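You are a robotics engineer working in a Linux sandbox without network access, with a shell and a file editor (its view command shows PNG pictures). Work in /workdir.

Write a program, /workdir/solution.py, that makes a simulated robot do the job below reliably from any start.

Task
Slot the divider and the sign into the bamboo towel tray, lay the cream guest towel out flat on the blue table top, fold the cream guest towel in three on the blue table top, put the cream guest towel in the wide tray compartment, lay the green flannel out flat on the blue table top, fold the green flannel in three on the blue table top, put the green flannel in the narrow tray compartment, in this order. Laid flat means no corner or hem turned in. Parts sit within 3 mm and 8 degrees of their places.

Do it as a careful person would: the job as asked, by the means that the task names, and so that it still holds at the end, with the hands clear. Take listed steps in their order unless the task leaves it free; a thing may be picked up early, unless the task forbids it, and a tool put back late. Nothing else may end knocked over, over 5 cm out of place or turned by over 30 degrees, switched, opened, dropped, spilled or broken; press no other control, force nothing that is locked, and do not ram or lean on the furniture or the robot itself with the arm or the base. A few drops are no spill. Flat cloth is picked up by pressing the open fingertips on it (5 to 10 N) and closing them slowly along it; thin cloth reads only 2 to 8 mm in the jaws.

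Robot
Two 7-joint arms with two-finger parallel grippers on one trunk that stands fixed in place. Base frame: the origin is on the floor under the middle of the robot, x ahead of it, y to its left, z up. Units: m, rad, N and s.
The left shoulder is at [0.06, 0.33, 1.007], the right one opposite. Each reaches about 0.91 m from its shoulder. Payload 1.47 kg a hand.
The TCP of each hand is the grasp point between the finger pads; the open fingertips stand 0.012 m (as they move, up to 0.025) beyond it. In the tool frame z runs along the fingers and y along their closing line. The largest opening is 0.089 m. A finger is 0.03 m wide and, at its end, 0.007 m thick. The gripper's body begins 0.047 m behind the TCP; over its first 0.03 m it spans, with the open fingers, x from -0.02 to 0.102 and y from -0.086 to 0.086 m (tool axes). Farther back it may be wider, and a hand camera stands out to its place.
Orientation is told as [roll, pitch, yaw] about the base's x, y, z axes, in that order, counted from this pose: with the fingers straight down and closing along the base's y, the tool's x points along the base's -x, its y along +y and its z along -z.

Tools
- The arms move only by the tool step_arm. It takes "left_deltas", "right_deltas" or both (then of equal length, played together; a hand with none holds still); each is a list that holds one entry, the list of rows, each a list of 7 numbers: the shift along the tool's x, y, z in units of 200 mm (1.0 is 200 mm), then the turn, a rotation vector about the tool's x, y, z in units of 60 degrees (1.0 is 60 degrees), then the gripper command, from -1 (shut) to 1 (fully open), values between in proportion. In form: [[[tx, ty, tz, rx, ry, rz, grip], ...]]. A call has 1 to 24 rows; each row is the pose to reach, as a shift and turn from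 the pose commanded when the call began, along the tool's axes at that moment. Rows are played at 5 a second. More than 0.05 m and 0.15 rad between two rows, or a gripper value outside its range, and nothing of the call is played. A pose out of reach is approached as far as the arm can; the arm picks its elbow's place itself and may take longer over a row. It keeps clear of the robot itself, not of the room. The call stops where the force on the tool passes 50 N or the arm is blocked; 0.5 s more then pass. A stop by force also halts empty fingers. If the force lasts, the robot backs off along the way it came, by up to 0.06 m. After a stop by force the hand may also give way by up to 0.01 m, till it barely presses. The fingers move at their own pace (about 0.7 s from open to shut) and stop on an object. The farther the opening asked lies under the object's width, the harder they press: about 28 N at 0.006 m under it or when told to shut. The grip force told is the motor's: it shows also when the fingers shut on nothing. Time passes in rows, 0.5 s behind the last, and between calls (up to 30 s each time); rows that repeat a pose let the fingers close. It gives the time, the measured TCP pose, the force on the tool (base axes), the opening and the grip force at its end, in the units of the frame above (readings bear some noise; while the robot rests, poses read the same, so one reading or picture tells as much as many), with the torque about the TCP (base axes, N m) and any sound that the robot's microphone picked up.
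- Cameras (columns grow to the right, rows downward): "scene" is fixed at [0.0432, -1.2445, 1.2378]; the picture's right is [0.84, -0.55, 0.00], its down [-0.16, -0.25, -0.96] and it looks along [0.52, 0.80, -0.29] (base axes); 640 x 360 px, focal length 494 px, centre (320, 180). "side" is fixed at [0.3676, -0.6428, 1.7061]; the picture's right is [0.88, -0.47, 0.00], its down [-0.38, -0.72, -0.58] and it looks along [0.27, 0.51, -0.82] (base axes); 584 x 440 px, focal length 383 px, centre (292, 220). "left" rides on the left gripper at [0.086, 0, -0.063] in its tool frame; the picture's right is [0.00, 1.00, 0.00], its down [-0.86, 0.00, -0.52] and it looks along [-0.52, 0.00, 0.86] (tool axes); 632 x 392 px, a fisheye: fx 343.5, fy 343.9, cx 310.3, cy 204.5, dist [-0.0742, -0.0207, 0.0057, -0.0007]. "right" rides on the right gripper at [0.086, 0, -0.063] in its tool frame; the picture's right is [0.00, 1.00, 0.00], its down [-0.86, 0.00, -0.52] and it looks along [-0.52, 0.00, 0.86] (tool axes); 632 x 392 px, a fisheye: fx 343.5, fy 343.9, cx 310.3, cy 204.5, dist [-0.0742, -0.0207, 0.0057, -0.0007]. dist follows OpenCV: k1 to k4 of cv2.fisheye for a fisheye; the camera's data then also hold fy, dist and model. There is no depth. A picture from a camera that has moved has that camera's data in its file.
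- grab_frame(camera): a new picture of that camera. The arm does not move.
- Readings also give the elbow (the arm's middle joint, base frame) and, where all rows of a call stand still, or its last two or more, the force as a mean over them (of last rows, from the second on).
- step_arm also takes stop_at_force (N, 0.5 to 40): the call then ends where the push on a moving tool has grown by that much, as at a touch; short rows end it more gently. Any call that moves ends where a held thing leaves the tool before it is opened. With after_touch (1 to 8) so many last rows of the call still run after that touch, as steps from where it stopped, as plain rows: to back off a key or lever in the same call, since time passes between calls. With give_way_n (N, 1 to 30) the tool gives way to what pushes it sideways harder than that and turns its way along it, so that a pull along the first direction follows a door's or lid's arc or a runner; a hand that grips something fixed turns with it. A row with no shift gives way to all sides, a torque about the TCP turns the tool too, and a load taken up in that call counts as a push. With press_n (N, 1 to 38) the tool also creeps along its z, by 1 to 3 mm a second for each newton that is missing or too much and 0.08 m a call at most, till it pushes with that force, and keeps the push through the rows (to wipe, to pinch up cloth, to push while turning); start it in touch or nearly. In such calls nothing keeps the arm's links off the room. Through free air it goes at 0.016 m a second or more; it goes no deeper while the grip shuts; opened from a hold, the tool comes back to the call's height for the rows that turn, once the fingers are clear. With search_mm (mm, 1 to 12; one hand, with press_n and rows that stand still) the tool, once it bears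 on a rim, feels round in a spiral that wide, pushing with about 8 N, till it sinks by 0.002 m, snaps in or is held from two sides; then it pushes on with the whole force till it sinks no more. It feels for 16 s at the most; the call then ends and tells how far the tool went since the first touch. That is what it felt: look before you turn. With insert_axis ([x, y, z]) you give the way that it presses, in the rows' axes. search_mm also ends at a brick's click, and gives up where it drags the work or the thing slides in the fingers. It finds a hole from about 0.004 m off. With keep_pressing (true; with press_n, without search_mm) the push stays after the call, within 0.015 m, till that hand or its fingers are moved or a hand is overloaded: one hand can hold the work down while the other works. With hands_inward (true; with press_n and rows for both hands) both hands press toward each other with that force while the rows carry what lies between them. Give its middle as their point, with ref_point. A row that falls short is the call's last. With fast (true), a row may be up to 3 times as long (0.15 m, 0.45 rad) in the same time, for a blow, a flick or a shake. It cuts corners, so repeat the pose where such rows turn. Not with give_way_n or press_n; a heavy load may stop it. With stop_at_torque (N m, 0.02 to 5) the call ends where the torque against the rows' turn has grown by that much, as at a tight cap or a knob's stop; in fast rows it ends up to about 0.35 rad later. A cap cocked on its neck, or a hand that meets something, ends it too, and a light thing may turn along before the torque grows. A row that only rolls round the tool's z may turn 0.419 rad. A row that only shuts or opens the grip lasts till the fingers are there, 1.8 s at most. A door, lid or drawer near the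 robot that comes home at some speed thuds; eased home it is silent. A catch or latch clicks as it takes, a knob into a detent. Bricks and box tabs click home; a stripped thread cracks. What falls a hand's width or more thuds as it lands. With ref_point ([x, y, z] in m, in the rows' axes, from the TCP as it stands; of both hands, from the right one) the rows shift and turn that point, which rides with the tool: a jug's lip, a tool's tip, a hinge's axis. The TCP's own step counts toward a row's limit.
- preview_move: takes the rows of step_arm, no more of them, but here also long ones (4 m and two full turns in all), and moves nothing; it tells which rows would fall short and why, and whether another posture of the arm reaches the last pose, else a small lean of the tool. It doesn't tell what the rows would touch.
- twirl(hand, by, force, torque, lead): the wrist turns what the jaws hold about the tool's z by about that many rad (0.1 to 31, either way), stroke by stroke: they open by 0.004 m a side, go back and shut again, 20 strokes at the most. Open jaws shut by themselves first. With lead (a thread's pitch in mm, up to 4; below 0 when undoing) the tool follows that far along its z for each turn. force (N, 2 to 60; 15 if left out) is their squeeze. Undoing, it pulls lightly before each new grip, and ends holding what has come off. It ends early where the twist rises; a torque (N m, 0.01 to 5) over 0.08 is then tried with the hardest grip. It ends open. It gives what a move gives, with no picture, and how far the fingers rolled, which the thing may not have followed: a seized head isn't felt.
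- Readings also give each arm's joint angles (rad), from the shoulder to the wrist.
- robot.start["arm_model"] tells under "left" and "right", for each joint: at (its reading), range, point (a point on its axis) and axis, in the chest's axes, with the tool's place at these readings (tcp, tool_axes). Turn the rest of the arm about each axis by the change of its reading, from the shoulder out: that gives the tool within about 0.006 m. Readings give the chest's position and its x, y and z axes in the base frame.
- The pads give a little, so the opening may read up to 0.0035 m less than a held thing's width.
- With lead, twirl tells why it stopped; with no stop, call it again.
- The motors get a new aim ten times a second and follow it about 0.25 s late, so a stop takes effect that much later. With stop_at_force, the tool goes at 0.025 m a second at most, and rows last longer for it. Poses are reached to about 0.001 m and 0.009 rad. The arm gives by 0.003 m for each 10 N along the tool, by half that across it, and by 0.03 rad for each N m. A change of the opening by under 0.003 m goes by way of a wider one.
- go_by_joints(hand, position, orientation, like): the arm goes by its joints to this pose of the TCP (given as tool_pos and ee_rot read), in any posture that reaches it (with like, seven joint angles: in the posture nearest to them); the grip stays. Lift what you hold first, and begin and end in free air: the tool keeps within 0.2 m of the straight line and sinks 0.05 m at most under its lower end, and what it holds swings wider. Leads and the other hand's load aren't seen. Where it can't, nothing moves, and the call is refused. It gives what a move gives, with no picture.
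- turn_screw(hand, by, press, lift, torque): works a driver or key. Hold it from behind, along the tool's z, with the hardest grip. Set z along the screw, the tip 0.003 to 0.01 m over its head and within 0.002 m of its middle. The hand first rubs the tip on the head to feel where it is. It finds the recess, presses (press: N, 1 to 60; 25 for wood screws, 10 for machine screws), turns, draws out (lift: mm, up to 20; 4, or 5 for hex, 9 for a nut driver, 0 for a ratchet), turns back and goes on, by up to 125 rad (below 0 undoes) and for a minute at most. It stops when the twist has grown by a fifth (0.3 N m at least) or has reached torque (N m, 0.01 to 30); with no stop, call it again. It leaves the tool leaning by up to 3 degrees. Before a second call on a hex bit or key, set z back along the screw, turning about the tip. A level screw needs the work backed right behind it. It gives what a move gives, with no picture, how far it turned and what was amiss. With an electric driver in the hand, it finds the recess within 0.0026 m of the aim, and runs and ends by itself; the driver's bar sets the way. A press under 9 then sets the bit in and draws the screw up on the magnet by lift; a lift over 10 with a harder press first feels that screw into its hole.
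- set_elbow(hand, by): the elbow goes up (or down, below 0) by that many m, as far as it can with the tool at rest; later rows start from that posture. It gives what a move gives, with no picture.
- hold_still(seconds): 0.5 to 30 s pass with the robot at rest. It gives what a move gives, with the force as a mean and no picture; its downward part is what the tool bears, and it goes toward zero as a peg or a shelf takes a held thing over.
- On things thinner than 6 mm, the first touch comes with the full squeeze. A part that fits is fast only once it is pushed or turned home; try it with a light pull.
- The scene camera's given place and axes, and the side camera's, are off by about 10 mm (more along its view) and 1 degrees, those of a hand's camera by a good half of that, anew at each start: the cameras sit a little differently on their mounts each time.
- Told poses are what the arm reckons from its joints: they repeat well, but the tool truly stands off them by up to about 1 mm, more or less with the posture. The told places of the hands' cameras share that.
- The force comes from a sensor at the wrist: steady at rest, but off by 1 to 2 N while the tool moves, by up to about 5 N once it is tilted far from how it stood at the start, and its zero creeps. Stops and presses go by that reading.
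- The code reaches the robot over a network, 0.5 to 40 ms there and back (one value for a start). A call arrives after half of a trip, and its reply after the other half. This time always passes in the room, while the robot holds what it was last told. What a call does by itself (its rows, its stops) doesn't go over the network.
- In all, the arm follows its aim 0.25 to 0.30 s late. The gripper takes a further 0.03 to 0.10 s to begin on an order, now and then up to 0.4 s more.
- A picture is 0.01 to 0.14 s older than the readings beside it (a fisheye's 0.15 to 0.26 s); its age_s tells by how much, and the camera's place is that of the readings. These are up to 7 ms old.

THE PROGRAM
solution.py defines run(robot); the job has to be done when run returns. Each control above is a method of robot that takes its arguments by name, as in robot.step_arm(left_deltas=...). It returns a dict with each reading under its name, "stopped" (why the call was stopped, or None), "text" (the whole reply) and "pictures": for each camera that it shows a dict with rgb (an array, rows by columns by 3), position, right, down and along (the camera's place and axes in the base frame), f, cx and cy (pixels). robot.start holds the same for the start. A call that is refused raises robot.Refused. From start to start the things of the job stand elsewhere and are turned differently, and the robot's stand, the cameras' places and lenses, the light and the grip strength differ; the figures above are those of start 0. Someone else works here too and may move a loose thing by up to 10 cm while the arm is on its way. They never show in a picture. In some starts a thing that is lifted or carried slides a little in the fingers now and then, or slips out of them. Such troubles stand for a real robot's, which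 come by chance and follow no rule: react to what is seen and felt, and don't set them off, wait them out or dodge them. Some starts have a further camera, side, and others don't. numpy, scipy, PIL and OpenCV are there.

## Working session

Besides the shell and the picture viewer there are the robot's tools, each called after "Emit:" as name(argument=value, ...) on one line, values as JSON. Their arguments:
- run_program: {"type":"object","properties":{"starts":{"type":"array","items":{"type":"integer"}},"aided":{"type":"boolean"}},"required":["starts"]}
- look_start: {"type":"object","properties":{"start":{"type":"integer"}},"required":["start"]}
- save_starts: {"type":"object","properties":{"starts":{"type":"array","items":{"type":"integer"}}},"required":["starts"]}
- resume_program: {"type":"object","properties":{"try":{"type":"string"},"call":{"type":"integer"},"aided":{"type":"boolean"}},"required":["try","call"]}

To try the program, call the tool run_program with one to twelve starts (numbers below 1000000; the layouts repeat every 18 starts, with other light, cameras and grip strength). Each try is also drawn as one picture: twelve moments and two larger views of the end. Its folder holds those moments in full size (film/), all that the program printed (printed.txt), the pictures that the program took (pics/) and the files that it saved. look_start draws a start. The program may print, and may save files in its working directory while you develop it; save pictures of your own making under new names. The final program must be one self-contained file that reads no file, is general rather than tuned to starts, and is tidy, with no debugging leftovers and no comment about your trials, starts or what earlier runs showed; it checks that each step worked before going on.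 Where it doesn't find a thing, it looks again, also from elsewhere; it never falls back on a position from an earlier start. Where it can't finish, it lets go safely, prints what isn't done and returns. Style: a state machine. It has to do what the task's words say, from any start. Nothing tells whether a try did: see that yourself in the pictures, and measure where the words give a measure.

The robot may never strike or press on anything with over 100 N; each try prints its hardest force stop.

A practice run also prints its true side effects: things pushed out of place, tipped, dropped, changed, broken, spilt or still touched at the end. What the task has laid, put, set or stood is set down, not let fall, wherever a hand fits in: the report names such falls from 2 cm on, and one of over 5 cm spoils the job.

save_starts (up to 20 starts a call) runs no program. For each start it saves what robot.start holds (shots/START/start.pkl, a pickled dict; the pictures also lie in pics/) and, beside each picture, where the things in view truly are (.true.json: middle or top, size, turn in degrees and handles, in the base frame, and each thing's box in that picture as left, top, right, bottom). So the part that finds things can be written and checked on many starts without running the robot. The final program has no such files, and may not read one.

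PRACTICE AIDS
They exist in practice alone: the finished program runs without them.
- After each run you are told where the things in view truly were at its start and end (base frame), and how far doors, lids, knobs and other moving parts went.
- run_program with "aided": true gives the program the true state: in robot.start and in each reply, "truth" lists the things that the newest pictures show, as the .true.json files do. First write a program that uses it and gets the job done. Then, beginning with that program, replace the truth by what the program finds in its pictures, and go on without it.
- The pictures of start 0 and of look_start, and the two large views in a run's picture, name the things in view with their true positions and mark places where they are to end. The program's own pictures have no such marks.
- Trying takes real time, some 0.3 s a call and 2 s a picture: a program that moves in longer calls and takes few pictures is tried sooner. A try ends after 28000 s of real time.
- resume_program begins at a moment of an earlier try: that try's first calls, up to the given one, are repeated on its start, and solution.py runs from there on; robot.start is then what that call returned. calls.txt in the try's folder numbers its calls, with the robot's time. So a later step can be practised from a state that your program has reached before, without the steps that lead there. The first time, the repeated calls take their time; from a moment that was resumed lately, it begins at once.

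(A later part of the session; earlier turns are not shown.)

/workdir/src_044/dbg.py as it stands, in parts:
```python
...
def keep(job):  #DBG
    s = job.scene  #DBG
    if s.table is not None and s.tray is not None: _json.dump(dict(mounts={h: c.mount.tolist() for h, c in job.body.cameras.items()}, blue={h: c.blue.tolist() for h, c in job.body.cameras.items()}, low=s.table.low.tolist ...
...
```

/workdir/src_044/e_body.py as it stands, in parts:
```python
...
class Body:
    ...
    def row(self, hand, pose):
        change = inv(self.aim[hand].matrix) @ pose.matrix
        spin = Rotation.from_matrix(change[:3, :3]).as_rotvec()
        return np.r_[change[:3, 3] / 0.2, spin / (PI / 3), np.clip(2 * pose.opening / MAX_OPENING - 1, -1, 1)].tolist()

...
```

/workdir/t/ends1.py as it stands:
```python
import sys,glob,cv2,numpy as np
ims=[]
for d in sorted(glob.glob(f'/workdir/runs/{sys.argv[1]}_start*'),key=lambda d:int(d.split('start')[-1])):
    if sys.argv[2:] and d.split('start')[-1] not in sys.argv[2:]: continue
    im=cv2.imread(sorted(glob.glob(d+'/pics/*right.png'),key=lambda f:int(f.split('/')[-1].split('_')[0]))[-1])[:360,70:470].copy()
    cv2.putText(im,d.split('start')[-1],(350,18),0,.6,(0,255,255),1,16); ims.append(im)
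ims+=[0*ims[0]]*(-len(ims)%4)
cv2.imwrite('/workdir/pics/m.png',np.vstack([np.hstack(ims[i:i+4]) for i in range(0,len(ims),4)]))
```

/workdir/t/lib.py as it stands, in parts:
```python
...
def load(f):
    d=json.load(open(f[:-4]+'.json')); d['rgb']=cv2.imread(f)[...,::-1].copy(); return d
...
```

```bash
cd /workdir && md5sum solution.py clean_044.py && python3 t/clean.py 044 2>&1 | tail -40 && python3 t/ends1.py 044 2>&1 | tail; cat t/clean.py | head -80
```

```text
a152d2eb5ec474654c181408cfa789fb  solution.py
a152d2eb5ec474654c181408cfa789fb  clean_044.py
800 g1:.31 g2:.26 c3:.23 c4:.37 c5:.49 c6:.99 c7:.99 c8:.68 c9:.34 C10:.32 g11:.26 g12:.58 g13:.69 g14:1.01 g15:.68 g16:.35 C17:.34 C18:.32
801 g1:.27 g2:.29 c3:.22 c4:.40 c5:.42 c6:.43 c7:.42 c8:.35 c9:.99 c10:.68 c11:.33 C12:.31 g13:.29 g14:.62 g15:.75 g16:1.00 g17:.70 g18:.36 G19:.28 C20:.32
802 g1:.26 g2:.31 c3:.21 c4:.37 c5:.58 c6:.44 c7:.48 c8:.48 c9:.85 c10:.99 c11:.67 c12:.32 C13:.32 g14:.31 g15:.61 g16:.71 g17:.99 g18:.68 g19:.33 G20:.31 C21:.32
803 g1:.27 g2:.25 c3:.22 c4:.39 c5:.91 c6:1.01 c7:.68 c8:.33 C9:.29 g10:.25 g11:.60 g12:.69 g13:.80 g14:1.00 g15:.68 g16:.34 G17:.30 C18:.31
804 g1:.26 g2:.34 c3:.22 c4:.38 c5:.47 c6:.87 c7:1.01 c8:.68 c9:.33 C10:.31 g11:.34 g12:.52 g13:.92 g14:1.01 g15:.69 g16:.34 C17:.33 C18:.31
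805 g1:.24 g2:.23 c3:.23 c4:.45 c5:.46 c6:.46 c7:.44 c8:.41 c9:.41 c10:.41 c11:.44 c12:.47 c13:.98 c14:.98 c15:1.00 c16:1.00 c17:.68 c18:.34 C19:.32 g20:.23 g21:.60 g22:.82 g23:1.01 g24:.67 g25:.34 G26:.30 C27:.32
806 c1:.23 g2:.29 g3:.29 c4:.22 c5:.42 c6:.40 c7:.39 c8:.75 c9:.84 c10:.99 c11:.68 c12:.33 C13:.32 g14:.29 g15:.47 g16:.60 g17:.64 g18:1.01 g19:.68 g20:.34 G21:.31 C22:.33
807 g1:.27 g2:.32 c3:.22 c4:.32 c5:.60 c6:.99 c7:.67 c8:.33 C9:.30 g10:.32 g11:.57 g12:.99 g13:1.00 g14:.70 g15:.36 C16:.33 C17:.30
808 g1:.25 g2:.29 c3:.22 c4:.42 c5:.60 c6:.89 c7:1.01 c8:.69 c9:.34 C10:.30 g11:.30 g12:.30 g13:.64 g14:.71 g15:.76 g16:1.01 g17:.69 g18:.34 G19:.29 C20:.30
809 g1:.29 g2:.23 c3:.22 c4:.64 c5:.69 c6:.99 c7:.68 c8:.33 C9:.33 g10:.23 g11:.44 g12:.69 g13:1.00 g14:1.00 g15:.71 g16:.36 C17:.32 C18:.31
810 g1:.28 g2:.31 c3:.21 c4:.41 c5:.60 c6:.97 c7:1.01 c8:.68 c9:.35 C10:.35 g11:.31 g12:.49 g13:.89 g14:1.03 g15:.71 g16:.36 G17:.33 C18:.35
811 g1:.28 g2:.30 c3:.22 c4:.41 c5:.84 c6:.99 c7:.68 c8:.33 C9:.32 g10:.30 g11:.45 g12:.45 g13:.41 g14:.70 g15:1.00 g16:.68 g17:.33 C18:.34 C19:.33
# rebuilds keep.json-like data for runs of the clean build; lists each look-around's cloth covers
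exec(open('/workdir/t/lib.py').read())
VERB[0]=False
from multiprocessing import Pool
def files(d): return [f for f in sorted(glob.glob(d+'/pics/*.png'),key=lambda f:int(f.split('/')[-1].split('_')[0])) if ('left' in f or 'right' in f) and '/000_' not in f]
def build(d):
    F=files(d); cams={h:Camera() for h in HANDS}; P=[pic(f,cams) for f in F[:12]]; calibrate(P); t=Table(P); t.find_leaflet(P)
    obs=[]; i=12; H=[f[:-4].split('_')[-1] for f in F]
    while i+3<len(F):
        if H[i:i+4]!=['left','right']*2: i+=1; continue
        P=[pic(f,cams,0.04) for f in F[i:i+4]]
        for p in P: p.hide_fingers(p.tool,MAX_OPENING); p.hide_fingers(p.tool,0.06); p.hide_fingers(p.tool,0.028); p.keep_to(t)
        mid=np.mean([p.place[:2,3] for p in P],0); S=[s for s in (find_cloth(c,t,P) for c in (TOWEL,FLANNEL)) if s]
        if S:
            s=min(S,key=lambda s:norm(s.centre-mid))
            if norm(s.centre-mid)<0.2:
                im=plan_view(P,s.centre-(0.24,0.3),s.centre+(0.24,0.3)); cv2.imwrite(d+'/o%02d.jpg'%(len(obs)+1),im)
                obs.append(dict(name=s.cloth.colour,shot=i+4,cover=s.cover,y=s.centre[1]-t.middle[1]))
        i+=4
    json.dump(dict(mounts={h:c.mount.tolist() for h,c in cams.items()},blue={h:c.blue.tolist() for h,c in cams.items()},low=t.low.tolist(),high=t.high.tolist(),leaflet=t.leaflet.tolist(),tray=t.find_tray(P).tolist(),shots=[],obs=obs),open(d+'/keep.json','w'))
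    return d[-3:]+' '+' '.join('%s%d:%.2f'%(o['name'][0].upper() if o['y']<-0.25 else o['name'][0],n+1,o['cover']) for n,o in enumerate(obs)).replace('0.','.')
if __name__=='__main__':
    with Pool(2) as p:
        for l in p.map(build,[d for d in sorted(glob.glob(f'/workdir/runs/{sys.argv[1]}_start*')) if not sys.argv[2:] or d[-3:] in sys.argv[2:]],1): print(l)
```

View /workdir/pics/m.png

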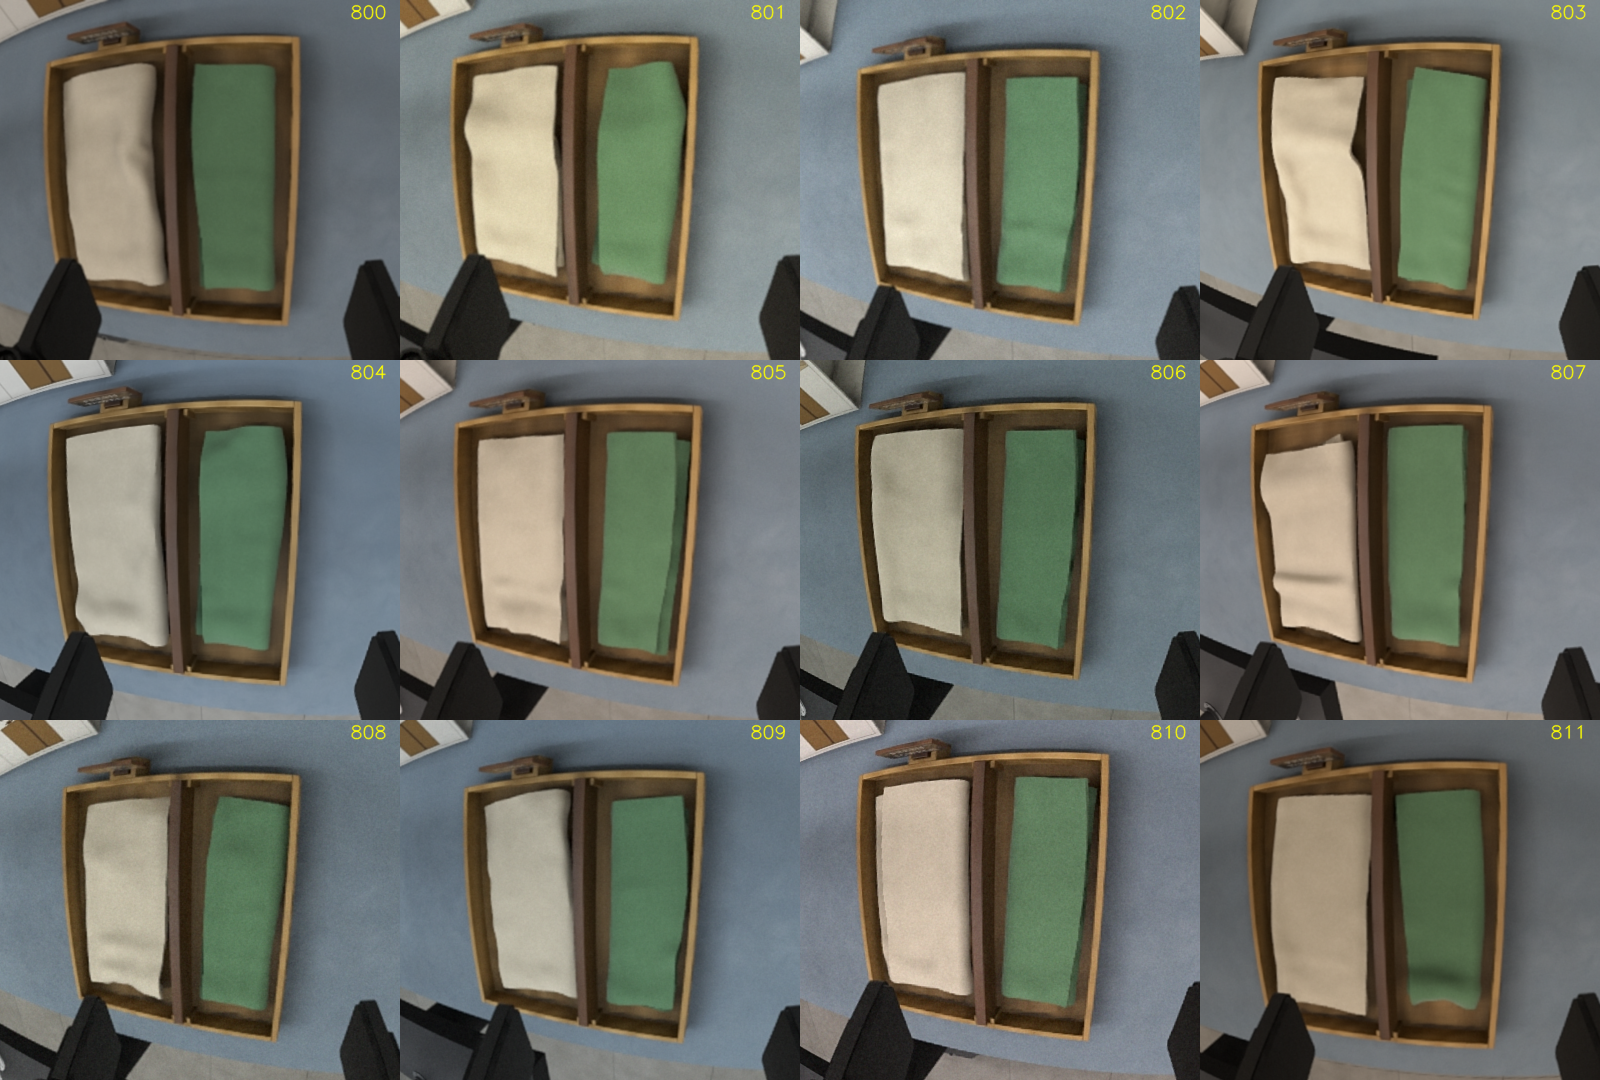

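```bash
cd /workdir && cat t/ends1.py; cat t/flat2.py; cat t/foldq.py; ls runs/044_start801; for d in runs/044_start*; do echo $d; cat $d/printed.txt; done; wc solution.py
```

```text
import sys,glob,cv2,numpy as np
ims=[]
for d in sorted(glob.glob(f'/workdir/runs/{sys.argv[1]}_start*'),key=lambda d:int(d.split('start')[-1])):
    if sys.argv[2:] and d.split('start')[-1] not in sys.argv[2:]: continue
    im=cv2.imread(sorted(glob.glob(d+'/pics/*right.png'),key=lambda f:int(f.split('/')[-1].split('_')[0]))[-1])[:360,70:470].copy()
    cv2.putText(im,d.split('start')[-1],(350,18),0,.6,(0,255,255),1,16); ims.append(im)
ims+=[0*ims[0]]*(-len(ims)%4)
cv2.imwrite('/workdir/pics/m.png',np.vstack([np.hstack(ims[i:i+4]) for i in range(0,len(ims),4)]))
# truth at the observation that preceded each cloth's first FOLD pinch
import re,glob,sys,ast
import numpy as np
for f in sorted(glob.glob(f'runs/{sys.argv[1]}_*/log.txt')):
    out=[]; last=None
    for l in open(f):
        m=re.search(r'OBS (\d+) ([\d.]+) (\[.*?\]) (.*)',l)
        if m: last=(int(m[1]),float(m[2]),ast.literal_eval(m[4]))
        if 'STATE FOLD' in l and last[1]>0.8 and last[2]:
            o,top,c=last[2]; c=np.array(c); s=np.linalg.norm(c-np.roll(c,1,0),axis=1)
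            out.append('#%d open %.2f top %.3f cz %.3f sides %s'%(last[0],o,top,c[:,2].max(),'/'.join('%d'%(1000*v) for v in s)))
    print(f.split('/')[1][4:],' | '.join(out))
import sys,glob,re,numpy as np
for d in sorted(glob.glob(f'/workdir/runs/{sys.argv[1]}_*')):
    L=[l[8:].strip() for l in open(d+'/log.txt')]; out=[]
    for i,l in enumerate(L):
        if l.startswith('crease'):
            o=next(L[k] for k in range(i,0,-1) if L[k].startswith('OBS')); w=eval(re.findall(r"\[.*?\]",L[i-1])[1])
            s=f"#{o.split()[1]} w{w[0]*1000:.0f}/{w[1]*1000:.0f} c{float(l.split()[1]):.2f}"
            if '[[' in o and float(o.split()[2])<.5:
                C=np.array(eval(o[o.index('[['):-1])); m=eval(re.findall(r"\[.*?\]",o)[0])
                E=[(i,(i+1)%4) for i in range(4) if abs(C[i,0]-C[(i+1)%4,0])>.2]
                s+=' hems '+' '.join('%d,%d'%(1000*(C[i,1]-m[1]),1000*(C[j,1]-m[1])) for i,j in E)
            out.append(s)
    print(d[-3:],' | '.join(out))
calls.txt
film
film.png
keep.json
o01.jpg
o02.jpg
o03.jpg
o04.jpg
o05.jpg
o06.jpg
o07.jpg
o08.jpg
o09.jpg
o10.jpg
o11.jpg
o12.jpg
o13.jpg
o14.jpg
o15.jpg
o16.jpg
o17.jpg
o18.jpg
o19.jpg
o20.jpg
pics
printed.txt
solution.py
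runs/044_start800
runs/044_start801
runs/044_start802
runs/044_start803
runs/044_start804
runs/044_start805
runs/044_start806
SPREAD: a pinch missed the cream guest towel
runs/044_start807
runs/044_start808
DRAG_OUT: a pinch missed the green flannel
runs/044_start809
SLOT_IN: stopped in row 8 (right hand): the held thing left the tool; the commanded pose is now the measured one
SLOT_IN: stopped in row 7 (right hand): the held thing left the tool; the commanded pose is now the measured one
SLOT_IN: stopped in row 7 (right hand): the held thing left the tool; the commanded pose is now the measured one
FOLD: a pose was out of reach
runs/044_start810
runs/044_start811
 1748 10215 87652 solution.py
```

```bash
cd /workdir && cat > t/stages.py <<'E'
# montage: per start the flat look, after fold 1, after fold 2, for both cloths
import sys,glob,json,cv2,numpy as np
rows=[]
for d in sorted(glob.glob(f'/workdir/runs/{sys.argv[1]}_start*')):
    if sys.argv[3:] and d[-3:] not in sys.argv[3:]: continue
    O=json.load(open(d+'/keep.json'))['obs']; row=[]
    for col in ('c','g'):
        I=[i for i,o in enumerate(O) if o['name'][0]==col and o['cover']>0.93]
        i=I[-1] if I else 0
        J=[j for j in range(i,len(O)) if O[j]['name'][0]==col and O[j]['y']>-0.25]
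        for j in (J[0],J[min(1,len(J)-1)],J[-1]):
            im=cv2.imread(d+'/o%02d.jpg'%(j+1)); im=cv2.resize(im,(300,240),interpolation=cv2.INTER_AREA)
            cv2.putText(im,'%s #%d %.2f'%(d[-3:],j+1,O[j]['cover']),(3,14),0,.45,(0,255,255),1,16); row.append(im)
    rows.append(np.hstack(row))
cv2.imwrite('/workdir/pics/'+sys.argv[2],np.vstack(rows))
E
python3 t/stages.py 044 s1.png 800 801 802 803 804 805; python3 t/stages.py 044 s2.png 806 807 808 809 810 811
```

```text
(no output)
```

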